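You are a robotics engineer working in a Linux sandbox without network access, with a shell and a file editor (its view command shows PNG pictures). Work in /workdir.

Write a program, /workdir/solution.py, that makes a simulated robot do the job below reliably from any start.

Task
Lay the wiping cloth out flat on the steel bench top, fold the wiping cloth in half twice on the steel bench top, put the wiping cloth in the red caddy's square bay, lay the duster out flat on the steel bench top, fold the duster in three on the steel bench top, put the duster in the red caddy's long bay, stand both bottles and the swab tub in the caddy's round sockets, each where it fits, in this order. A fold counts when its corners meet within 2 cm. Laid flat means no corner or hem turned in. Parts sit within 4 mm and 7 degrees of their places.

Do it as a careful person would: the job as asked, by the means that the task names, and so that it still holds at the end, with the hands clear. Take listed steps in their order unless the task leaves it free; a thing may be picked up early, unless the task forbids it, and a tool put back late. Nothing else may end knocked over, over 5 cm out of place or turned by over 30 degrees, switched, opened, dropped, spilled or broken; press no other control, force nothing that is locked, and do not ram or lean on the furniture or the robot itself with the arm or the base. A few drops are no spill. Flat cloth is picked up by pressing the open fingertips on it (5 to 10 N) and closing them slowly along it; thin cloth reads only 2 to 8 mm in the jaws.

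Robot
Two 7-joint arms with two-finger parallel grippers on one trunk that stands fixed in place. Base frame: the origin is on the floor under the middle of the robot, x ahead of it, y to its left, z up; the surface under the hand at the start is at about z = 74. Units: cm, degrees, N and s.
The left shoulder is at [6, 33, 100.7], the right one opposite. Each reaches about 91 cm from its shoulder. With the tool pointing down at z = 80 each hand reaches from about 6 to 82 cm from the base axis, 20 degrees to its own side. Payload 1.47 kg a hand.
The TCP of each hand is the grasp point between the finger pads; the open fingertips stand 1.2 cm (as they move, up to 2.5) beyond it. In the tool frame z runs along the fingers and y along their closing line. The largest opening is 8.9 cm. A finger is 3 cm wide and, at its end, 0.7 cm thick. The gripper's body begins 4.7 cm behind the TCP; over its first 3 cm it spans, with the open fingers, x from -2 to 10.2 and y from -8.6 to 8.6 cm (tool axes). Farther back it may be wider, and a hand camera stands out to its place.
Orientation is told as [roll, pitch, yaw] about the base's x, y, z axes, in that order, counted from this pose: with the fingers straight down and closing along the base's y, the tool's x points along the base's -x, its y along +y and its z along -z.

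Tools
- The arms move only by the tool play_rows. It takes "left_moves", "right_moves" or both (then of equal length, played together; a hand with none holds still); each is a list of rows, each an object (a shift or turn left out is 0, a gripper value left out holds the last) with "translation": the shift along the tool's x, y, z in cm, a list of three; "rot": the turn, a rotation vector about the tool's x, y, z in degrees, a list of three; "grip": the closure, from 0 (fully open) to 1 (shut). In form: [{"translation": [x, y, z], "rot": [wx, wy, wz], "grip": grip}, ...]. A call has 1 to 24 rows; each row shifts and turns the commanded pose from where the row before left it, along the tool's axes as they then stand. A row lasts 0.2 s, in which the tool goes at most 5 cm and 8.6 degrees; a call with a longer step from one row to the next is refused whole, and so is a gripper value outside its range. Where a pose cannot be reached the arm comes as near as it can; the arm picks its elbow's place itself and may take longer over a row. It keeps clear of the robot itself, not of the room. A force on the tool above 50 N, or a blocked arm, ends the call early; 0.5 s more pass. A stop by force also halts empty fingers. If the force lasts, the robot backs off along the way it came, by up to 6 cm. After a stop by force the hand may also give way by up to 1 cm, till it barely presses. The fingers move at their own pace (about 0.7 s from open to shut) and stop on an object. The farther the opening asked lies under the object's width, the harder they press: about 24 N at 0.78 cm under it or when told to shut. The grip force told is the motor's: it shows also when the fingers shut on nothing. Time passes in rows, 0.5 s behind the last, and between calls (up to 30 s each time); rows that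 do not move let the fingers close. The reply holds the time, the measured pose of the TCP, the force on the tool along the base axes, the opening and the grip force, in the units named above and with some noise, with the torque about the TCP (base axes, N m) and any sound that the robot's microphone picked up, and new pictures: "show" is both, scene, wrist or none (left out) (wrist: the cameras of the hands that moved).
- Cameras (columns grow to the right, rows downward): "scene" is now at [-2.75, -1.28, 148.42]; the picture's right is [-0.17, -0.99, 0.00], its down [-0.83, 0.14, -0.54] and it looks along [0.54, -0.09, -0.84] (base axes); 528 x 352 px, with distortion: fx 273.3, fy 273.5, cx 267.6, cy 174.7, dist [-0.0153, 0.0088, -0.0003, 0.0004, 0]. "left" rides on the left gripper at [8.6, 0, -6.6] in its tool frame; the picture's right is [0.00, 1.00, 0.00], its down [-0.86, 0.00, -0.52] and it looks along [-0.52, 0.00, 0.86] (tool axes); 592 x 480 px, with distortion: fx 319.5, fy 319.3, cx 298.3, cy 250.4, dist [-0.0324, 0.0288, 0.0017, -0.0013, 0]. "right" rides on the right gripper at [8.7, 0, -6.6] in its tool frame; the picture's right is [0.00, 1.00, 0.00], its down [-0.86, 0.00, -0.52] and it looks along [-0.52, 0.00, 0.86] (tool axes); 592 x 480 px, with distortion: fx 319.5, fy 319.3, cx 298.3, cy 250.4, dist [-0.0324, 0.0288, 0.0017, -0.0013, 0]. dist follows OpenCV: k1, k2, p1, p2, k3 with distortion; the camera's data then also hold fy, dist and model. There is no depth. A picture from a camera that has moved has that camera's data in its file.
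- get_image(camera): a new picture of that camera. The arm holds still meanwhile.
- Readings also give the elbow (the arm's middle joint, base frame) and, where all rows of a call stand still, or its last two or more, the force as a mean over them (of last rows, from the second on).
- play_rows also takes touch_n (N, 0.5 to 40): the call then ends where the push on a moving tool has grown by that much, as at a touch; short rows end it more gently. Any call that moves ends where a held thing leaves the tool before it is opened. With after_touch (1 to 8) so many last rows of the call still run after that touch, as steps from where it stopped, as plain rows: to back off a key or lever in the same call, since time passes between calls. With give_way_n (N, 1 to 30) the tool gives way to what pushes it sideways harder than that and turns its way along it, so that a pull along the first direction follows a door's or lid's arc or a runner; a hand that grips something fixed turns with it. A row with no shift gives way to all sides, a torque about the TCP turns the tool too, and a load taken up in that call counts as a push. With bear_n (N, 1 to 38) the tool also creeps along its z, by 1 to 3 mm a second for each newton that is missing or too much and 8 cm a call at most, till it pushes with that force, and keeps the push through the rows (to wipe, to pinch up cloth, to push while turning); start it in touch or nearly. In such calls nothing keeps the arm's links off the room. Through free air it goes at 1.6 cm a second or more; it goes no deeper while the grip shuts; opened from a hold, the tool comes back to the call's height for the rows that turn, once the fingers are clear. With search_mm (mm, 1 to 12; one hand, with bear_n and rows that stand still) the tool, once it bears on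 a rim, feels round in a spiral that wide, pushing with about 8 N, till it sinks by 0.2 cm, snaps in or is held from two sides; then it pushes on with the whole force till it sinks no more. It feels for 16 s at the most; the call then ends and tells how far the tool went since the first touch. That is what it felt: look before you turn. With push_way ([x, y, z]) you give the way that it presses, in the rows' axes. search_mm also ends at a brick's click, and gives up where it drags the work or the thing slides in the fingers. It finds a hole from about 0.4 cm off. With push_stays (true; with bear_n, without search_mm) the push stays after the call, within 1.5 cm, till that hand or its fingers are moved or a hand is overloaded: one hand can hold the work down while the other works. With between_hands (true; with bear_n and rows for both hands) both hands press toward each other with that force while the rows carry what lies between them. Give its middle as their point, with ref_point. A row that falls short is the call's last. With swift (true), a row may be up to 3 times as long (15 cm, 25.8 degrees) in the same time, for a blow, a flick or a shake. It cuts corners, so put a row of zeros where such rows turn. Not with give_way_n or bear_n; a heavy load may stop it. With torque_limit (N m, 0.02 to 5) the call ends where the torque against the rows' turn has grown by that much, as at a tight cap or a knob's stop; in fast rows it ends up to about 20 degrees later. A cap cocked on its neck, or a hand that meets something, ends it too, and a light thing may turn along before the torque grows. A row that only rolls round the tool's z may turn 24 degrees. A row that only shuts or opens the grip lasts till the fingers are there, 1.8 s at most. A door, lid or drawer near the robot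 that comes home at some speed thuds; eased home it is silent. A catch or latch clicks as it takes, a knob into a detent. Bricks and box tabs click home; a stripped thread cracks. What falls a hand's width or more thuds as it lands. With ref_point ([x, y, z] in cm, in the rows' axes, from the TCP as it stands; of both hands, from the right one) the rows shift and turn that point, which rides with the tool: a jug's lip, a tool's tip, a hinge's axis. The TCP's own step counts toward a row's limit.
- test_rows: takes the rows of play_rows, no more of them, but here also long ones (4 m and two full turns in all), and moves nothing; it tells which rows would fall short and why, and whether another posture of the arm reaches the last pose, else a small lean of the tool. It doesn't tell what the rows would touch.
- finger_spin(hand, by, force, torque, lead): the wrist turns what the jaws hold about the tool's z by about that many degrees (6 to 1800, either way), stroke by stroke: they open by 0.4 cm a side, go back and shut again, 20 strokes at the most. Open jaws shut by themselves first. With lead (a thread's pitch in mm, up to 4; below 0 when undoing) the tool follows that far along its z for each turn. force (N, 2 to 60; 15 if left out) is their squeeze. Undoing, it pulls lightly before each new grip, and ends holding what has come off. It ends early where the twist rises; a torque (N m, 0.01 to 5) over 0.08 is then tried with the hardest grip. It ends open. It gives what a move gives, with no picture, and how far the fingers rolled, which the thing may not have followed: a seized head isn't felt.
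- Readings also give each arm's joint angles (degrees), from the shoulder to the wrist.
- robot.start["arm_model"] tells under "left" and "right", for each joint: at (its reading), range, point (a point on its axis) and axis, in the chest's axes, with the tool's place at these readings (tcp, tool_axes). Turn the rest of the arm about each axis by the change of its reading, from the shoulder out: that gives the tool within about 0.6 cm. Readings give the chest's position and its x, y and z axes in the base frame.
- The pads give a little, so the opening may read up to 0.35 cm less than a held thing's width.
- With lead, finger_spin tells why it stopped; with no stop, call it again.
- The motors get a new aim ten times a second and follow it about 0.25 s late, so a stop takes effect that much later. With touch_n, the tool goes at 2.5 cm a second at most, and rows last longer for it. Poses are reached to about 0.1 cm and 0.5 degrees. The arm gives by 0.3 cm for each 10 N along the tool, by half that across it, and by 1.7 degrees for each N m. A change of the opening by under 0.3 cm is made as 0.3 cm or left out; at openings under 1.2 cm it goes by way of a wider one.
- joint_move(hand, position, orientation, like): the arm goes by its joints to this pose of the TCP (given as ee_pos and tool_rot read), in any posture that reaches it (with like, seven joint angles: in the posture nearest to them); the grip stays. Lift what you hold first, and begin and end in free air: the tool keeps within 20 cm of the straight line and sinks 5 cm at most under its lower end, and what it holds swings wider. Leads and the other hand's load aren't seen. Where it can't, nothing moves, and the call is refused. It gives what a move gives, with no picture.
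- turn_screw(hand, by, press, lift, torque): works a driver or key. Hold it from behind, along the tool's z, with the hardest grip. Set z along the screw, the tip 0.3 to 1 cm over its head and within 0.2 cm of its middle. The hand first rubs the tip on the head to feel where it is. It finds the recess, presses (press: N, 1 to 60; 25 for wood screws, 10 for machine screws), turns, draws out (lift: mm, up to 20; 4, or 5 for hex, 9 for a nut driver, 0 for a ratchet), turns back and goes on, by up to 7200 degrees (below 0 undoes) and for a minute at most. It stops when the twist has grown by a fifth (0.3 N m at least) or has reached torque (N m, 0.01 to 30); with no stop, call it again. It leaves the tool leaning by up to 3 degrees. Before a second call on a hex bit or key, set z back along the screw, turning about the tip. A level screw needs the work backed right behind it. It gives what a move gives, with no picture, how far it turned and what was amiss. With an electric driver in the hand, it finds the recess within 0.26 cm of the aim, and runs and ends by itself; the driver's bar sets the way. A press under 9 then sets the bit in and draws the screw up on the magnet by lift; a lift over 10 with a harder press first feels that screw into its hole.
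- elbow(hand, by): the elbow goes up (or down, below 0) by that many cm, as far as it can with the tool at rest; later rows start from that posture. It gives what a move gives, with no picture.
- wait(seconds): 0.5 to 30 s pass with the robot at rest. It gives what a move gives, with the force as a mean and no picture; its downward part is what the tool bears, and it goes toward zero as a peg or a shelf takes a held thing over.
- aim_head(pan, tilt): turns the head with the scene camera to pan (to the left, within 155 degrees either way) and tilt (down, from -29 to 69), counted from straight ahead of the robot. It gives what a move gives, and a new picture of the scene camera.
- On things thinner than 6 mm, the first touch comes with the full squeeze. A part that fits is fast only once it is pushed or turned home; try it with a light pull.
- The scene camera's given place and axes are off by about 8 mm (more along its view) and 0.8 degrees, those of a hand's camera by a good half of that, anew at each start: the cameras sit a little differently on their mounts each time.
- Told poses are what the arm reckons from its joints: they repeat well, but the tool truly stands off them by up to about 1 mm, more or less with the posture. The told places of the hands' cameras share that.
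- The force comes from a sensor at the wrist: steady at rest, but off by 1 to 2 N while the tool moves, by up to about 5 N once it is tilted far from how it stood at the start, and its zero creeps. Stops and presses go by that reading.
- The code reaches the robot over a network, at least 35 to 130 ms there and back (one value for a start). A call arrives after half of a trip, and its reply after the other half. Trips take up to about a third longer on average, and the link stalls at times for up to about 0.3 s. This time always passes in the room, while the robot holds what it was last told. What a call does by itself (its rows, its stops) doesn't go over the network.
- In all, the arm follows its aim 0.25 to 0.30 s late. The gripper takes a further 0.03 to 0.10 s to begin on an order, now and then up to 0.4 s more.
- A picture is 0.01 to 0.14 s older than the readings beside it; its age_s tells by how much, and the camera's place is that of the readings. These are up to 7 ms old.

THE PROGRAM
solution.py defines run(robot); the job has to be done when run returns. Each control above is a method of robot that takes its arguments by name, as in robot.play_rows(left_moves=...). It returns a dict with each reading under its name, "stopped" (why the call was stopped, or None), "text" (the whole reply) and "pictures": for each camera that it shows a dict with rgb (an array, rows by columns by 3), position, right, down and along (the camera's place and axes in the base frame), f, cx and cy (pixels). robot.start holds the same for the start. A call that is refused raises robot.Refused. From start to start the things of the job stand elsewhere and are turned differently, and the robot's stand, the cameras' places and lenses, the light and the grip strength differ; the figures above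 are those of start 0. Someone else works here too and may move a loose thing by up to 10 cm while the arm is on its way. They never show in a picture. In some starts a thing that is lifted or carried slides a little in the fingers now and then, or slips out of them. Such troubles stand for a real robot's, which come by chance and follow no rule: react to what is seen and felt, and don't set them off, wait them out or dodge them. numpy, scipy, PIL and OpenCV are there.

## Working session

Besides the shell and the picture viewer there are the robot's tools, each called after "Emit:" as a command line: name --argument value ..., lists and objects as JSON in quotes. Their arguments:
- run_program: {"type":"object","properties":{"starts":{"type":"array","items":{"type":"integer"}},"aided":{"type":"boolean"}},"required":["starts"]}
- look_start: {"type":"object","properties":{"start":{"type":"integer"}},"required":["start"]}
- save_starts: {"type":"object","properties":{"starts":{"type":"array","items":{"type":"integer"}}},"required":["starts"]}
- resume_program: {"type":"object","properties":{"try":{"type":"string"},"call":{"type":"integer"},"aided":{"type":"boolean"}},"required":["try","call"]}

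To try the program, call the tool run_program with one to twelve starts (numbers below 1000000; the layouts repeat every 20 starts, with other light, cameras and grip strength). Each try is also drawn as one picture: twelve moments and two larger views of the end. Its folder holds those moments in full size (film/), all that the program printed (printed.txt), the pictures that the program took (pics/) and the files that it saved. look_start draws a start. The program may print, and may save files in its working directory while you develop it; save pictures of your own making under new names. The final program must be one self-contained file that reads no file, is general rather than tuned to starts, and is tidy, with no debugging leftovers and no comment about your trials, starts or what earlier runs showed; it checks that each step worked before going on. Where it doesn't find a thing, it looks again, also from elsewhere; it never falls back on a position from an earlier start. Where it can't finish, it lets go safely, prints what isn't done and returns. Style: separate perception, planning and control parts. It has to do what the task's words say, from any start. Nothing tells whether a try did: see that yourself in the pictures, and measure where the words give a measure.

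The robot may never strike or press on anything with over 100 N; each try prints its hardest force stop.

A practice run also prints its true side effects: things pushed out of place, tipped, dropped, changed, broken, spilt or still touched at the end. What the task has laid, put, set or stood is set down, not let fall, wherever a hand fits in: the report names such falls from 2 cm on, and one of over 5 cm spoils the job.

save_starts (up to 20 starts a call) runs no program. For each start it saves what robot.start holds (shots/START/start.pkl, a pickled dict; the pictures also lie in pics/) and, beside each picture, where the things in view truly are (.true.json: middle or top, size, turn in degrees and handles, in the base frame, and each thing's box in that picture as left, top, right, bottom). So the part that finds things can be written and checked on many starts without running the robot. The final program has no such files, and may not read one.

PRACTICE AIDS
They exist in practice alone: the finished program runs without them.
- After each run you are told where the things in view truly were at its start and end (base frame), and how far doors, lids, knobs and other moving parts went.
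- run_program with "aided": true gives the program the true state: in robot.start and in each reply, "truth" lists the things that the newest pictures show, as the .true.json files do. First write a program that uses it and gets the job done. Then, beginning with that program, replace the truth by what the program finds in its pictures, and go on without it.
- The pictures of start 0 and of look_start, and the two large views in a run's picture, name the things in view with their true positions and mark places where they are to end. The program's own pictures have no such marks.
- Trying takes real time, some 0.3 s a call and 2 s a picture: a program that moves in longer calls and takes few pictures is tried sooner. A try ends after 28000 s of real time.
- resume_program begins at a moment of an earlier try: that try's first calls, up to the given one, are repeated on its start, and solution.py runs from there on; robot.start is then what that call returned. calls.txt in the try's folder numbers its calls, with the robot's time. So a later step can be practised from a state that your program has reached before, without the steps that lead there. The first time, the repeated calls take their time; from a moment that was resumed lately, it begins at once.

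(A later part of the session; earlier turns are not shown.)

```bash
cd /workdir && cat src/h_arms.py src/i_place.py src/l_job.py
```

```text
# ================================================================ control

TIME_ALLOWED = 3000.0
SMALL_TURN = 30.0


class Arms:
    """Moves the two hands and takes pictures."""

    def __init__(self, robot):
        self.robot = robot
        self.readings = dict(robot.start)
        self.mounts = {}
        self.lane = (-41.0, 48.0)
        self.deadline = self.readings["time"] + TIME_ALLOWED

    def call(self, tool, **arguments):
        if self.readings["time"] > self.deadline:
            raise OutOfTime("the job takes too long")
        try:
            reply = getattr(self.robot, tool)(**arguments)
        except self.robot.Refused as refusal:
            raise Trouble(f"{tool} was refused: {refusal}") from refusal
        self.readings.update(reply)
        return reply

    def look(self, camera):
        picture = self.call("get_image", camera=camera)["pictures"][camera]
        return View(picture, camera, self.mounts.get(camera, np.zeros(6)))

    def opening(self, hand):
        return self.readings[hand + "_grip_width"]

    def force(self, hand):
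        return np.array(self.readings[hand + "_wrist_force"], float)

    def pose(self, hand):
        tcp = np.array(self.readings[hand + "_ee_pos"], float)
        turn = Rotation.from_euler("xyz", self.readings[hand + "_tool_rot"], degrees=True)
        along = turn.apply([0, 0, -1])
        lean = unit(along[:2]) * math.degrees(math.acos(min(1.0, -along[2])))
        level = Rotation.from_rotvec([-lean[1], lean[0], 0], degrees=True) * turn
        roll = self.readings[hand + "_joint angles"][6] * (1 if hand == "left" else -1)
        return Pose(tcp + FINGERTIP * along, wrap(heading(level.apply([1, 0, 0])), middle_yaw(hand, tcp) + roll), lean)

    def poses(self, hands=HANDS):
        return {hand: self.pose(hand) for hand in hands}

    def play(self, rows, **options):
        return self.call("play_rows", **{hand + "_moves": moves for hand, moves in rows.items()}, **options)

    def rows(self, hand, path):
        rows, last = [], self.pose(hand)
        for pose in path:
            rows.append({"translation": (last.axes.T @ (pose.tcp - last.tcp)).tolist(),
                         "rot": Rotation.from_matrix(last.axes.T @ pose.axes).as_rotvec(degrees=True).tolist()})
            if pose.gap is not None:
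                rows[-1]["grip"] = closure(pose.gap)
            last = pose
        return rows

    def follow(self, waypoints, step=4.2, turn=7.5, **options):
        """Move through waypoints (hand -> Pose) on straight lines. Returns why it was stopped, or None."""
        last, path = self.poses(waypoints[0]), []
        for goal in waypoints:
            goal = {hand: within_reach(hand, pose) for hand, pose in goal.items()}
            count = max(math.ceil(max(apart(goal[hand].tcp, last[hand].tcp) / step, 1,
                                      math.hypot(goal[hand].yaw - last[hand].yaw,
                                                 apart(goal[hand].lean, last[hand].lean)) / turn)) for hand in goal)
            path += [{hand: last[hand].blend(goal[hand], (k + 1) / count) for hand in goal} for k in range(count)]
            last = goal
        for first in range(0, len(path), 24):
            part = path[first:first + 24]
            stopped = self.play({hand: self.rows(hand, [row[hand] for row in part]) for hand in last},
                                **options)["stopped"]
            if stopped:
                return stopped
            if any(apart(self.pose(hand).tip, pose.tip) > 1.5 for hand, pose in part[-1].items()):
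                return "a hand fell short"
        return None

    def move(self, *waypoints, **options):
        stopped = self.follow(waypoints, **options)
        if stopped:
            raise Trouble(stopped)

    def elbow_out(self, hand):
        """How far the elbow stands sideways off the line from the shoulder to the hand."""
        shoulder = SHOULDERS[hand][:2]
        return abs(across(unit(self.pose(hand).xy - shoulder)) @ (self.readings[hand + "_elbow"][:2] - shoulder))

    def spin(self, yaws):
        """Turn hands on the spot by their joints, which also sets their elbows upright."""
        for hand, yaw in yaws.items():
            pose = self.pose(hand)
            if abs(yaw - pose.yaw) > SMALL_TURN or self.elbow_out(hand) > 9:
                pose = pose.but(yaw=yaw)
                turn = Rotation.from_matrix(pose.axes @ np.diag([-1.0, 1.0, -1.0])).as_euler("xyz", degrees=True)
                self.call("joint_move", hand=hand, position=pose.tcp.tolist(), orientation=turn.tolist(),
                          like=upright_posture(hand, pose))

    def travel(self, goals):
        """Take hands up, over and down to their goals, keeping them off each other."""
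        goals = {hand: within_reach(hand, pose) for hand, pose in goals.items()}
        if any(self.pose(hand).tip[2] < TRAVEL_HEIGHT - 1 for hand in goals):
            self.move({hand: pose.raised_to(max(pose.tip[2], TRAVEL_HEIGHT)) for hand, pose in self.poses(goals).items()})
        over = {hand: pose.raised_to(max(pose.tip[2], TRAVEL_HEIGHT)) for hand, pose in goals.items()}
        yaws = {hand: pose.yaw for hand, pose in goals.items()}
        turned = {hand: self.pose(hand).but(yaw=yaw) for hand, yaw in yaws.items()}
        unturned = {hand: pose.but(yaw=self.pose(hand).yaw) for hand, pose in over.items()}
        if not self._may_spin(turned) or not self._free([turned, over]):
            there = self._free([unturned, over]) and all(wrist_strain(*item) < 165 for item in unturned.items())
            self.move(unturned if there else {hand: aside(hand, pose) for hand, pose in self.poses().items()})
        self.spin(yaws)
        self.move(over, goals)

    def _may_spin(self, turned):
        now = self.poses()
        spinning = [hand for hand, pose in turned.items() if abs(pose.yaw - now[hand].yaw) > SMALL_TURN]
        return not spinning or (apart(now["left"].xy, now["right"].xy) > 25 and all(
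            self.lane[0] < now[hand].xy[1] < self.lane[1] and wrist_strain(hand, turned[hand]) < 165 for hand in spinning))

    def _free(self, waypoints):
        last = self.poses()
        for goal in waypoints:
            goal = {**last, **goal}
            for share in np.linspace(0.1, 1, 10):
                if hands_room({hand: last[hand].blend(goal[hand], share) for hand in HANDS}) < 0.5:
                    return False
            last = goal
        return True

    def open(self, hands, gap):
        self.play({hand: [{"grip": closure(gap)}] * 2 for hand in hands})

    def rise(self, hands, by=8.0):
        self.follow([{hand: pose.moved(up=by) for hand, pose in self.poses(hands).items()}], step=2.5)

    def _onto_cloth(self, poses, top):
        self.follow([{hand: pose.raised_to(top + 0.4 - fingers_short(pose.gap or 0) + 0.025 * apart(pose.lean, 0))
                      for hand, pose in poses.items()}], step=3)

    def _bear(self, force, *phases):
        """Press on cloth. In each phase the fingers go through some openings while the hands shift evenly.

        The robot stops when cloth leaves the opening fingers; the remaining rows are then played on."""
        rows = {hand: [{}] * 3 for hand in phases[0]}
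        for phase in phases:
            for hand, (gaps, shift) in phase.items():
                step = (self.pose(hand).axes.T @ at(np.divide(shift, len(gaps)), 0)).tolist()
                rows[hand] += [{"grip": closure(gap), "translation": step} for gap in gaps]
        for _ in range(3):
            stopped = self.play({hand: moves + [{}] * 2 for hand, moves in rows.items()}, bear_n=force)["stopped"]
            row = re.search(r"row (\d+).*left the tool", stopped or "")
            if not row:
                break
            rows = {hand: moves[int(row[1]) - 1:] for hand, moves in rows.items()}

    def pinch(self, grips, force, top=TABLE + 0.2, shifts=None, slack=0.0):
        """Press the open fingertips on cloth and shut them along it. Tells whether every hand holds some."""
        self._onto_cloth(grips, top)
        self._bear(force, {hand: (np.linspace(pose.gap, 0, 7)[1:], (shifts or {}).get(hand, (0, 0)))
                           for hand, pose in grips.items()})
        for _ in range(3):
            before = {hand: self.opening(hand) for hand in grips}
            if max(before.values()) < 0.35:
                break
            self.play({hand: [{"grip": 1.0}] * 3 for hand in grips}, bear_n=3.0)
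            if all(before[hand] - self.opening(hand) < 0.05 for hand in grips):
                break
        poses = self.poses(grips)
        middle = np.mean([pose.xy for pose in poses.values()], axis=0)
        self.follow([{hand: pose.moved(slack * unit(middle - pose.xy), up=1.5) for hand, pose in poses.items()}], step=0.8)
        return self.hold_cloth(grips)

    def squeeze(self, hand):
        """Shut a hand on cloth that stands up between its fingers. Returns the opening."""
        self.play({hand: [{"grip": closure(gap)} for gap in np.linspace(self.opening(hand), 0, 6)[1:]] + [{}] * 3})
        return self.opening(hand)

    def hold_cloth(self, hands):
        return all(self.opening(hand) > 0.09 for hand in hands)

    def smooth(self, poses, outward, gaps, force, pull=0.0, top=TABLE + 0.1):
        """Hold cloth down with one finger and stroke it outward with the other by opening the hand to its gap.

        Two hands first draw the cloth between them straight by `pull` each."""
        self._onto_cloth({hand: pose.but(lean=pose.lean + 1.2 * outward[hand]) for hand, pose in poses.items()}, top)
        middle = np.mean([pose.xy for pose in poses.values()], axis=0)
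        begin = {hand: pose.gap or 0.0 for hand, pose in poses.items()}
        draw = {hand: ([begin[hand]] * 3, pull * unit(pose.xy - middle)) for hand, pose in poses.items()}
        stroke = {hand: (np.linspace(begin[hand], gaps[hand], 9)[1:], outward[hand] * (gaps[hand] - begin[hand]) / 2)
                  for hand in poses}
        self._bear(force, *([draw, stroke] if pull else [stroke]))
        self.rise(poses, 6.0)

    def unpinch(self, hands, gap, force=5.0, top=TABLE):
        """Let go by opening the fingers while they press on the cloth, which draws out the pinched ridge."""
        self._onto_cloth(self.poses(hands), top)
        self._bear(force, dict.fromkeys(hands, (np.linspace(0, gap, 7)[1:], (0, 0))))
        self.rise(hands)

    def unpinch_tips(self, outward):
        """Let go of pinched tips. The inner fingers draw the cloth back from them, so that they can't tip over
        and tuck under, and then take out the slack."""
        self._onto_cloth(self.poses(outward), TABLE + 0.1)
        self._bear(5.0, *({hand: (gaps, shift * way) for hand, way in outward.items()}
                          for gaps, shift in ((np.linspace(0, 4.0, 7)[1:], -2.0), ([4.0] * 3, -2.0), ([4.0] * 6, 6.3))))
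        self.rise(outward)

    def sweep_free(self, hands, shift):
        """Let go of a pinched ridge and brush it over."""
        self.open(hands, 3.0)
        self.follow([{hand: pose.moved(shift, up=-0.2) for hand, pose in self.poses(hands).items()}], step=1.0)
        self.rise(hands)

    def let_go(self, hands, gap):
        """Let go by opening the fingers where they are."""
        self.open(hands, gap)
        self.rise(hands)

    def feel_down(self, hand, z, force=3.0):
        """Lower a hand until it touches something, to z at the lowest. Returns the height of its tip."""
        self.follow([{hand: self.pose(hand).raised_to(z)}], step=0.3, touch_n=force)
        return self.pose(hand).tip[2]

    def slide(self, hand, grip, shift, force=4.0, top=TABLE + 0.5):
        """Press on a cloth and push it along."""
        self._onto_cloth({hand: grip}, top)
        self._bear(force, {hand: ([grip.gap] * min(19, math.ceil(apart(shift, 0) / 1.5) + 1), shift)})
        self.rise([hand])

    def empty_hands(self):
        """Lower whatever the hands hold until it rests, and let go of it."""
        holding = [hand for hand in HANDS if self.opening(hand) > 0.09 and self.readings[hand + "_finger_force"] > 8]
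        if len(holding) == 2:
            self.follow([{hand: pose.raised_to(TABLE + 4) for hand, pose in self.poses().items()}], step=0.5, touch_n=4.0)
        for hand in holding:
            self.feel_down(hand, TABLE + 1.0, 4.0)
            self.open([hand], min(self.opening(hand) + 3.0, WIDEST))
        self.follow([{hand: pose.raised_to(max(pose.tip[2], TRAVEL_HEIGHT)) for hand, pose in self.poses().items()}], step=2.5)

    def tauten(self, longest):
        """Draw the hands apart until the cloth between them is straight, or else to `longest`. Returns their distance."""
        line = unit(self.pose("left").xy - self.pose("right").xy)

        def span():
            return apart(self.pose("left").xy, self.pose("right").xy)

        def tension():
            return float((self.force("right") - self.force("left"))[:2] @ line) / 2

        def widen(by, **options):
            self.follow([{hand: self.pose(hand).moved(line * way * by / 2) for hand, way in zip(HANDS, (1, -1))}],
                        **options)

        slack = tension()
        for _ in range(6):
            if span() > longest - 0.3 or not self.hold_cloth(HANDS):
                break
            widen(min(9.0, longest - span()), step=0.2, touch_n=2.2)
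            if tension() - slack > 0.6:
                widen(-0.2)
                break
        return span()


def closure(gap):
    return float(np.clip(1 - gap / WIDEST, 0, 1))


# ================================================================ the job

class Workplace:
    """Knows the bench, the caddy, where the containers stand and the free part of the bench top."""

    def __init__(self, arms):
        self.arms = arms
        self.bench = self.caddy = self.centre = None
        self.containers = {}

    def survey(self):
        """Find the bench and the caddy, and set the hands' cameras right by views of the caddy from several sides."""
        arms = self.arms
        out_of_sight = {"left": np.array([32.0, 45.0, 106.0]), "right": np.array([35.0, -40.0, 106.0])}
        arms.move({hand: Pose(tip, middle_yaw(hand, tip) + np.clip(arms.pose(hand).yaw - middle_yaw(hand, tip), -150, 150))
                   for hand, tip in out_of_sight.items()})
        scene, rough, bench = self.overview()
        arms.lane = (bench.right + 5, bench.left - 3)
        views = []
        for shift, yaw, height, lean in (((0, 4), 70, 36, 0), ((8, 0), 180, 28, 0), ((12, 0), 180, 34, 25),
                                         ((0, 4), 180, 36, 0), ((0, 2), 290, 36, 0)):
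            arms.travel({"right": Pose(at(rough.middle + shift, TABLE + height), yaw, np.array([lean, 0.0]), WIDEST)})
            views.append(arms.look("right"))
        arms.travel({"right": Pose(at([32, rough.middle[1] - 5], TABLE + 34), 180)})
        for yaw in (180, 270):
            arms.travel({"left": Pose(at(rough.middle + [2, 30], TABLE + 34), yaw, np.array([0.0, -20.0]), WIDEST)})
            views.append(arms.look("left"))
        self.caddy, mounts = fit_caddy(views, rough, HANDS)
        arms.mounts.update({**mounts, **fit_mount(scene, self.caddy)})
        dx, dy = self.caddy.middle - rough.middle
        self.bench = Bench(bench.near + dx, bench.far + dx, bench.right + dy, bench.left + dy)
        self.centre = work_centre(self.bench, self.caddy)
        for container in CONTAINERS:
            seen = list(filter(None, (find_standing(view, container, self.bench) for view in views)))
            agreed = [one.foot for one, other in itertools.permutations(seen, 2) if one.agrees(other)]
            if agreed:
                self.containers[container] = np.median(agreed, axis=0)

    def overview(self):
        """A view from the head, and the caddy and the bench roughly as it shows them."""
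        for aim in (None, (-12, 57), (-25, 52), (0, 50), (-12, 64)):
            if aim:
                self.arms.call("aim_head", pan=aim[0], tilt=aim[1])
            scene = self.arms.look("scene")
            rough = rough_caddy(scene)
            if rough is not None:
                with contextlib.suppress(Trouble):
                    return scene, rough, find_bench(scene, rough)
        raise Trouble("the caddy and the bench are not in view")

    def rest(self, hand):
        """Where a hand waits."""
        y = max(self.centre[1] + 30, 38) if hand == "left" else min(self.centre[1] - 32, -25)
        return Pose(at([36, y], TABLE + 24), 180 if hand == "right" else 270, gap=WIDEST)

    def search(self, container):
        """Look from one place after another until two views agree on how a container stands or lies."""
        sightings = []
        for shift, lean in (((14, 8), 28), ((14, -8), 28), ((14, 22), 28), ((24, 8), 40), ((24, -8), 40), ((2, 0), 10),
                            ((4, 16), 10), ((4, 32), 10), ((20, 30), 35), ((4, -14), 10)):
            pose = Pose(at(self.caddy.middle + shift, TABLE + 30), 180, np.array([lean, 0.0]), WIDEST)
            self.arms.travel({"left": self.rest("left"), "right": pose})
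            view = self.arms.look("right")
            new = list(filter(None, (find(view, container, self.bench) for find in (find_standing, find_lying))))
            for sighting in new:
                if any(map(sighting.agrees, sightings)):
                    return sighting
            sightings += new
        raise Trouble(f"the {container.name} is not found")

    def free_spots(self):
        """Places near the middle of the bench top with nothing about them."""
        scene = self.arms.look("scene")
        spots = [self.centre + [dx, dy] for dy in (-10, -2, 6) for dx in (4, -4, 12)]
        return [spot for spot in spots if not shows_cloth(scene, spot, 9) and self.caddy.gap(spot)[0] > 10
                and all(apart(spot, other) > 13 for other in self.containers.values())]

    def caddy_has_moved(self):
        return caddy_has_moved(self.arms.look("scene"), self.caddy)

    def look_at_caddy(self):
        """Find the caddy anew, as it may have been moved."""
        for height, yaw in ((42, 180), (48, 150), (48, 210)):
            self.arms.travel({"left": self.rest("left"), "right": view_pose("right", self.caddy.middle, yaw, height)})
            view = self.arms.look("right")
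            for guess in (self.caddy, rough_caddy(view)):
                if guess is not None:
                    with contextlib.suppress(Trouble):
                        self.caddy = fit_caddy([view], replace(guess, half=self.caddy.half))[0]
                        return
        raise Trouble("the caddy is not in view")

    def socket(self, container):
        """The middle of the floor of a container's socket: by its rim from close by, or else by the caddy's outline."""
        for _ in range(2):
            near = self.caddy.place(container.socket)
            self.arms.travel({"left": self.rest("left"), "right": Pose(at(near - [4, 0], TRAVEL_HEIGHT), 180, gap=WIDEST)})
            view = self.arms.look("right")
            seen = find_socket(view, container, near, 0.8)
            if seen is not None and apart(seen, near) < 0.6 and not caddy_has_moved(view, self.caddy):
                return at(seen, CADDY_FLOOR)
            self.look_at_caddy()
        return at(self.caddy.place(container.socket), CADDY_FLOOR)


def attempt(arms, action, times=3):
    """Do a step; after a trouble, empty the hands and go at it again."""
    for left in reversed(range(times)):
        try:
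            return action()
        except Trouble:
            if not left:
                raise
            arms.empty_hands()


def run(robot):
    arms = Arms(robot)
    place = Workplace(arms)
    containers = ContainerWork(arms, place)
    wiping_cloth, duster = WipingClothWork(arms, place, WIPING_CLOTH), DusterWork(arms, place, DUSTER)
    steps = [("find the bench and the caddy", place.survey),
             ("stand the bottles and the tub out of the way", containers.clear_the_way),
             ("slide the duster out of the way", duster.move_aside),
             ("flatten, fold and stow the wiping cloth", wiping_cloth.put_away),
             ("flatten, fold and stow the duster", duster.put_away)]
    steps += [(f"stand the {container.name} in its socket", functools.partial(containers.seat, container))
              for container in CONTAINERS]
    try:
        while steps:
            attempt(arms, steps[0][1])
            del steps[0]
    except (Trouble, OutOfTime) as trouble:
        print(f"Stopped: {trouble}. Not done: {'; '.join(name for name, _ in steps)}.")
    arms.deadline = math.inf
    with contextlib.suppress(Trouble):
        arms.empty_hands()
        if place.centre is not None:
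            arms.travel({hand: place.rest(hand) for hand in HANDS})
```

```bash
cd /workdir && cat src/f_plan.py src/d_cloth.py
```

```text
# ================================================================ planning

SHOULDERS = {"left": np.array([6.0, 33.0, 100.7]), "right": np.array([6.0, -33.0, 100.7])}
UPPER_ARM, FOREARM, WRIST_BEHIND, WRIST_ASIDE = 29.8, 35.1, 24.7, 7.6
NEAREST = 22.5
FINGERTIP = 2.45
WIDEST = 8.9
TRAVEL_HEIGHT = TABLE + 16.0


@dataclass
class Pose:
    """A hand: the point between its shut fingertips, its turn about the vertical, the way its fingers
    swing out of the vertical (a level vector in degrees), and its opening (None keeps it)."""
    tip: np.ndarray
    yaw: float
    lean: np.ndarray = field(default_factory=lambda: np.zeros(2))
    gap: float = None

    @property
    def axes(self):
        tilt = Rotation.from_rotvec([self.lean[1], -self.lean[0], 0], degrees=True)
        return (tilt * Rotation.from_euler("z", self.yaw, degrees=True)).as_matrix() @ np.diag([-1.0, 1.0, -1.0])

    @property
    def tcp(self):
        return self.tip - FINGERTIP * self.axes[:, 2]

    @property
    def xy(self):
        return self.tip[:2]

    def but(self, **changes):
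        return replace(self, **changes)

    def moved(self, shift=(0.0, 0.0), up=0.0):
        return self.but(tip=self.tip + at(shift, up))

    def raised_to(self, z):
        return self.but(tip=at(self.tip, z))

    def blend(self, other, share):
        return Pose(self.tip + share * (other.tip - self.tip), self.yaw + share * (other.yaw - self.yaw),
                    self.lean + share * (other.lean - self.lean), other.gap)


def fingers_short(gap):
    """How far the fingertips draw back as the hand opens."""
    return FINGERTIP - float(np.interp(gap, [0, 2.2, 4.0, 6.2, 8.9], [2.44, 2.53, 2.44, 2.08, 1.25]))


def wrist_of(hand, pose):
    along = pose.axes[:, 2]
    behind = pose.tcp - WRIST_BEHIND * along
    back = SHOULDERS[hand] - behind
    return behind + WRIST_ASIDE * unit(back - (back @ along) * along)


def too_near(hand, pose):
    return apart((pose.tcp - WRIST_BEHIND * pose.axes[:, 2])[:2], SHOULDERS[hand][:2]) < NEAREST


def in_reach(hand, pose):
    return apart(wrist_of(hand, pose), SHOULDERS[hand]) < UPPER_ARM + FOREARM - 1.5 and not too_near(hand, pose)


def within_reach(hand, pose):
    """The pose, leaning from or toward the shoulder as much as it takes to reach it."""
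    way = unit(pose.xy - SHOULDERS[hand][:2]) * (-1 if too_near(hand, pose) else 1)
    for lean in range(0, 50, 2):
        leaning = pose.but(lean=pose.lean + lean * way)
        if in_reach(hand, leaning):
            break
    return leaning


def middle_yaw(hand, place):
    """The yaw in the middle of the wrist's range."""
    return 180 + heading(np.asarray(place)[:2] - SHOULDERS[hand][:2])


def wrist_strain(hand, pose):
    return abs(pose.yaw - middle_yaw(hand, pose.tip))


def upright_posture(hand, pose):
    """Rough joint angles for a pose, with the elbow above the line from the shoulder to the hand."""
    side = 1 if hand == "left" else -1
    to_wrist = wrist_of(hand, pose) - SHOULDERS[hand]
    span = min(apart(to_wrist, 0), UPPER_ARM + FOREARM)
    rise = math.degrees(math.asin(to_wrist[2] / apart(to_wrist, 0)))
    at_shoulder = math.degrees(math.acos((UPPER_ARM ** 2 + span ** 2 - FOREARM ** 2) / (2 * UPPER_ARM * span)))
    at_elbow = math.degrees(math.acos((UPPER_ARM ** 2 + FOREARM ** 2 - span ** 2) / (2 * UPPER_ARM * FOREARM)))
    pitch, bend = 80 - rise - at_shoulder, 198 - at_elbow
    lean = pose.lean @ unit(to_wrist[:2])
    return [-side * heading(to_wrist), pitch, 0.0, bend, 0.0, 180 - pitch - bend - lean,
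            side * (pose.yaw - middle_yaw(hand, pose.tip))]


def closing_yaw(hand, place, direction):
    """The easiest yaw at which the fingers close along a direction."""
    return wrap(heading(direction) - 90, middle_yaw(hand, place), 180)


def bulk(hand, pose):
    """Spheres (x, y, z, radius) that hold a hand, its camera and its forearm."""
    half = (WIDEST if pose.gap is None else pose.gap) / 2
    own = np.array([[0, half, 1, 1.6], [0, -half, 1, 1.6], [0, half, -2, 1.8], [0, -half, -2, 1.8],
                    [0, half + 1.6, -6, 2.4], [0, -half - 1.6, -6, 2.4], [8.6, 0, -7.8, 3.2], [6, 0, -11, 3.0],
                    [0, 0, -12, 5.4], [0, 0, -16, 5.4], [0, 0, -20, 5.4], [0, 0, -25, 5.4]], float)
    own[:, :3] = pose.tcp + own[:, :3] @ pose.axes.T
    wrist = wrist_of(hand, pose)
    span = min(apart(wrist, SHOULDERS[hand]), UPPER_ARM + FOREARM)
    back = unit(SHOULDERS[hand] - wrist)
    along = (FOREARM ** 2 + span ** 2 - UPPER_ARM ** 2) / (2 * span)
    elbow = wrist + along * back + math.sqrt(max(FOREARM ** 2 - along ** 2, 0)) * unit([0, 0, 1] - back[2] * back)
    return np.vstack([own, [[*(wrist + share * (elbow - wrist)), 6.0] for share in (0, 0.2, 0.4, 0.6, 0.8)]])


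def room_between(first, second):
    """The smallest gap between two sets of spheres."""
    return float((np.linalg.norm(first[:, None, :3] - second[:, :3], axis=2) - first[:, 3:] - second[:, 3]).min())


def hands_room(poses):
    return room_between(*(bulk(hand, poses[hand]) for hand in HANDS))


def view_pose(hand, place, yaw, height):
    """A pose from which the hand's camera, `height` above the bench, has a place in the middle of its free view."""
    pose = Pose(at(place, TABLE + height - 9.0), yaw, gap=WIDEST)
    return within_reach(hand, pose.moved(-toward(yaw) * (0.33 * height - 8.6)))


def aside(hand, pose):
    """A place on the hand's own side where it can turn freely."""
    return Pose(np.array([38.0, 38.0 if hand == "left" else -20.0, max(pose.tip[2], TRAVEL_HEIGHT + 5)]), pose.yaw)


def side_by_side(middle, line, span, yaws):
    """Both hands on a line that runs from the right one to the left one; close hands lean apart."""
    lean = float(np.interp(span, [10, 20], [14, 0]))
    return {hand: Pose(middle + at(way * line * span / 2, 0), yaws[hand], -way * lean * line)
            for hand, way in zip(HANDS, (1, -1))}

@dataclass
class Tip:
    """A point that stands out of a cloth's outline. `quality` tells how much it looks like a bare corner."""
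    place: np.ndarray
    inward: np.ndarray
    index: int
    quality: float


@dataclass
class Patch:
    """A cloth as seen from above. The outline runs anticlockwise in even steps."""
    outline: np.ndarray
    area: float
    middle: np.ndarray
    whole: bool
    grid: Grid
    inside: np.ndarray
    creases: np.ndarray
    view: View

    def roughness(self, places):
        """The share of these places that shows a hem, fold or wrinkle."""
        return float(np.mean(self.grid.read(self.creases, places) > 0.09))

    def inner_places(self, depth):
        """Places on the cloth at least so far from its outline, or as far as there are any."""
        return self.grid.places(np.argwhere(self.inside > min(depth, 0.8 * self.inside.max()))[:, ::-1])

    def box(self):
        """Middle, direction of the longer side, length and width of the tightest rectangle."""
        middle, size, turn = cv2.minAreaRect(self.outline.astype(np.float32))
        return np.array(middle), toward(turn if size[0] > size[1] else turn + 90), max(size), min(size)


OUTLINE_STEP = 0.15


def find_patch(view, colour, area, height=0.2):
    """The largest patch of a colour over an area (a Bench), or None."""
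    grid = Grid(np.array([area.near, area.right]) - 4, np.array([area.far, area.left]) + 4, OUTLINE_STEP)
    mask, clear, shade = view.from_above([view.coloured(colour), view.clear, np.log(view.bright + 10)],
                                         grid, TABLE + height)
    mask = (cv2.GaussianBlur(mask, (0, 0), 0.8) > 0.5).astype(np.uint8)
    contours = cv2.findContours(cv2.morphologyEx(mask, cv2.MORPH_CLOSE, disc(2)),
                                cv2.RETR_EXTERNAL, cv2.CHAIN_APPROX_NONE)[0]
    contour = max(contours, key=cv2.contourArea, default=None)
    if contour is None or cv2.contourArea(contour) * grid.cell ** 2 < 45:
        return None
    inside = cv2.drawContours(np.zeros_like(mask), [contour], 0, 1, -1)
    depth = cv2.distanceTransform(inside, cv2.DIST_L2, 3)
    outline = even_outline(grid.places(contour[:, 0]))
    shade = cv2.GaussianBlur(shade, (0, 0), 1.3)
    creases = np.hypot(*np.gradient(shade)) / grid.cell * 0.5 * (depth > 4)
    return Patch(outline=outline, area=float(cv2.contourArea(outline.astype(np.float32))),
                 middle=grid.places(np.argwhere(inside).mean(0)[::-1]),
                 whole=bool(clear[cv2.dilate(inside, disc(2)) > 0].min() > 0.5),
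                 grid=grid, inside=depth * grid.cell, creases=creases, view=view)


def even_outline(points):
    """A closed line through the middles of a patch's outer cells, moved out onto its border and evenly spaced."""
    if cv2.contourArea(points.astype(np.float32), oriented=True) < 0:
        points = points[::-1]
    points = (np.roll(points, 1, 0) + 2 * points + np.roll(points, -1, 0)) / 4
    along = np.roll(points, -2, 0) - np.roll(points, 2, 0)
    points = points + 0.45 * OUTLINE_STEP * along[:, ::-1] * [1, -1] / np.maximum(np.hypot(*along.T), 1e-6)[:, None]
    return resampled(points)


def resampled(points, count=None):
    """Evenly spaced points on a closed line: so many, or else OUTLINE_STEP apart."""
    closed = np.vstack([points, points[:1]])
    length = np.concatenate([[0], np.cumsum(np.hypot(*np.diff(closed, axis=0).T))])
    stops = np.linspace(0, length[-1], count or round(length[-1] / OUTLINE_STEP), endpoint=False)
    return np.column_stack([np.interp(stops, length, closed[:, i]) for i in (0, 1)])


def fit_line(points):
    """A point on the best line, its direction from the first point to the last, and the points' scatter."""
    middle = points.mean(0)
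    _, spread, axes = np.linalg.svd(points - middle, full_matrices=False)
    return middle, axes[0] * np.sign(axes[0] @ (points[-1] - points[0]) + 1e-9), spread[1] / math.sqrt(len(points))


def crossing(first, second):
    (p, u), (q, v) = first[:2], second[:2]
    slant = across(u) @ v
    return p + u * (across(q - p) @ v) / slant if abs(slant) > 0.05 else (p + q) / 2


def find_tips(patch):
    """The points that stand out of the outline, best first."""
    line, count = patch.outline, len(patch.outline)
    reach = round(2.2 / OUTLINE_STEP)
    before, after = np.roll(line, reach, 0) - line, np.roll(line, -reach, 0) - line
    opening = np.degrees(np.arctan2(after[:, 0] * before[:, 1] - after[:, 1] * before[:, 0],
                                    (after * before).sum(1))) % 360
    tips = []
    for i in np.argsort(opening):
        if opening[i] > 150:
            break
        if opening[i] > opening[np.arange(i - reach, i + reach + 1) % count].min():
            continue
        arms = [fit_line(line[(i + way * np.arange(4, 27)) % count]) for way in (1, -1)]
        inward = unit(after[i] / apart(after[i], 0) + before[i] / apart(before[i], 0))
        angle = math.degrees(math.acos(np.clip(arms[0][1] @ arms[1][1], -1, 1)))
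        blunt = apart(crossing(*arms), line[i])
        fan = np.array([line[i] + r * toward(heading(inward) + a) for r in np.arange(1.2, 5.5, 0.3)
                        for a in np.linspace(-0.35, 0.35, 9) * min(angle, 100)])
        corner_like = math.exp(-((angle - 88) / 28) ** 2 - (blunt / 0.9) ** 2 - ((arms[0][2] + arms[1][2]) / 0.22) ** 2)
        quality = corner_like * (1 - 0.6 * min(1.0, 2.5 * patch.roughness(fan))) + 0.002 * (150 - opening[i])
        tips.append(Tip(line[i], inward, int(i), quality))
    return sorted(tips, key=lambda tip: -tip.quality)


@dataclass
class Quad:
    """Four straight sides fitted to an outline; the corners run anticlockwise."""
    corners: np.ndarray
    dents: np.ndarray
    waviness: float

    @property
    def sides(self):
        return np.hypot(*(np.roll(self.corners, -1, 0) - self.corners).T)

    @property
    def middle(self):
        return self.corners.mean(0)

    @property
    def skew(self):
        return abs(apart(self.corners[0], self.corners[2]) - apart(self.corners[1], self.corners[3]))


def fit_quad(patch):
    """The patch as a quadrangle, or None. `dents` tells how far the cloth falls short of each corner."""
    middle, along, length, width = patch.box()
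    if patch.area < 0.75 * length * width:
        return None
    corners = middle + (np.array([[1, 1], [-1, 1], [-1, -1], [1, -1]]) * [length / 2, width / 2]) @ [along, across(along)]
    for band in (3.0, 1.2):
        lines, waviness = [], 0.0
        for a, b in zip(corners, np.roll(corners, -1, 0)):
            share = (patch.outline - a) @ (b - a) / apart(a, b) ** 2
            near = np.abs((patch.outline - a) @ across(unit(b - a))) < band
            points = patch.outline[near & (share > 0.17) & (share < 0.83)]
            if len(points) < 0.4 * apart(a, b) / OUTLINE_STEP:
                return None
            lines.append(fit_line(points))
            waviness = max(waviness, np.abs((points - lines[-1][0]) @ across(lines[-1][1])).max())
        corners = np.array([crossing(lines[k - 1], lines[k]) for k in range(4)])
    dents = np.array([max(0.0, ((patch.outline - corner) @ unit(corners.mean(0) - corner)).min()) for corner in corners])
    return Quad(corners, dents, float(waviness))


def hem_lengths(patch, quad):
    """The distances from tip to tip. A corner that is tucked under shortens one of them, however sharp it looks."""
    tips = np.array([patch.outline[np.argmax(patch.outline @ (corner - quad.middle))] for corner in quad.corners])
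    return np.hypot(*(np.roll(tips, -1, 0) - tips).T)


def quad_tips(patch, quad):
    """The tips of a cloth that lies almost open."""
    tips = []
    for k, (corner, dent) in enumerate(zip(quad.corners, quad.dents)):
        arms = [unit(quad.corners[(k + way) % 4] - corner) for way in (1, -1)]
        inward = unit(arms[0] + arms[1])
        place = corner + max(dent - 0.2, 0) * inward
        fan = [place + r * toward(heading(inward) + a) for r in np.arange(1.2, 5.5, 0.3) for a in range(-30, 31, 10)]
        quality = math.exp(-dent / 2.5 - 4 * abs(arms[0] @ arms[1])) * (1 - 0.6 * min(1.0, 2.5 * patch.roughness(fan)))
        tips.append(Tip(place, inward, int(np.hypot(*(patch.outline - place).T).argmin()), quality))
    return tips


def lies_as_seen(patch, view, colour, spot):
    """Whether a close view of a spot agrees with the patch."""
    along = np.roll(patch.outline, -6, 0) - np.roll(patch.outline, 6, 0)
    inward = along[:, ::-1] * [-1, 1] / np.maximum(np.hypot(*along.T), 1e-6)[:, None]
    near = np.hypot(*(patch.outline - spot).T) < 12
    mask, agreed = view.coloured(colour), []
    for depth in (1.3, -2.0):
        places = (patch.outline + depth * inward)[near]
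        places = places[(patch.grid.read(patch.inside, places) > 0.8) == (depth > 0)]
        points = np.column_stack([places, np.full(len(places), TABLE + 0.3)])
        agreed += list(((view.read(mask, points) > 0) == (depth > 0))[view.read(view.clear, points)])
    return len(agreed) < 20 or np.mean(agreed) > 0.8
```

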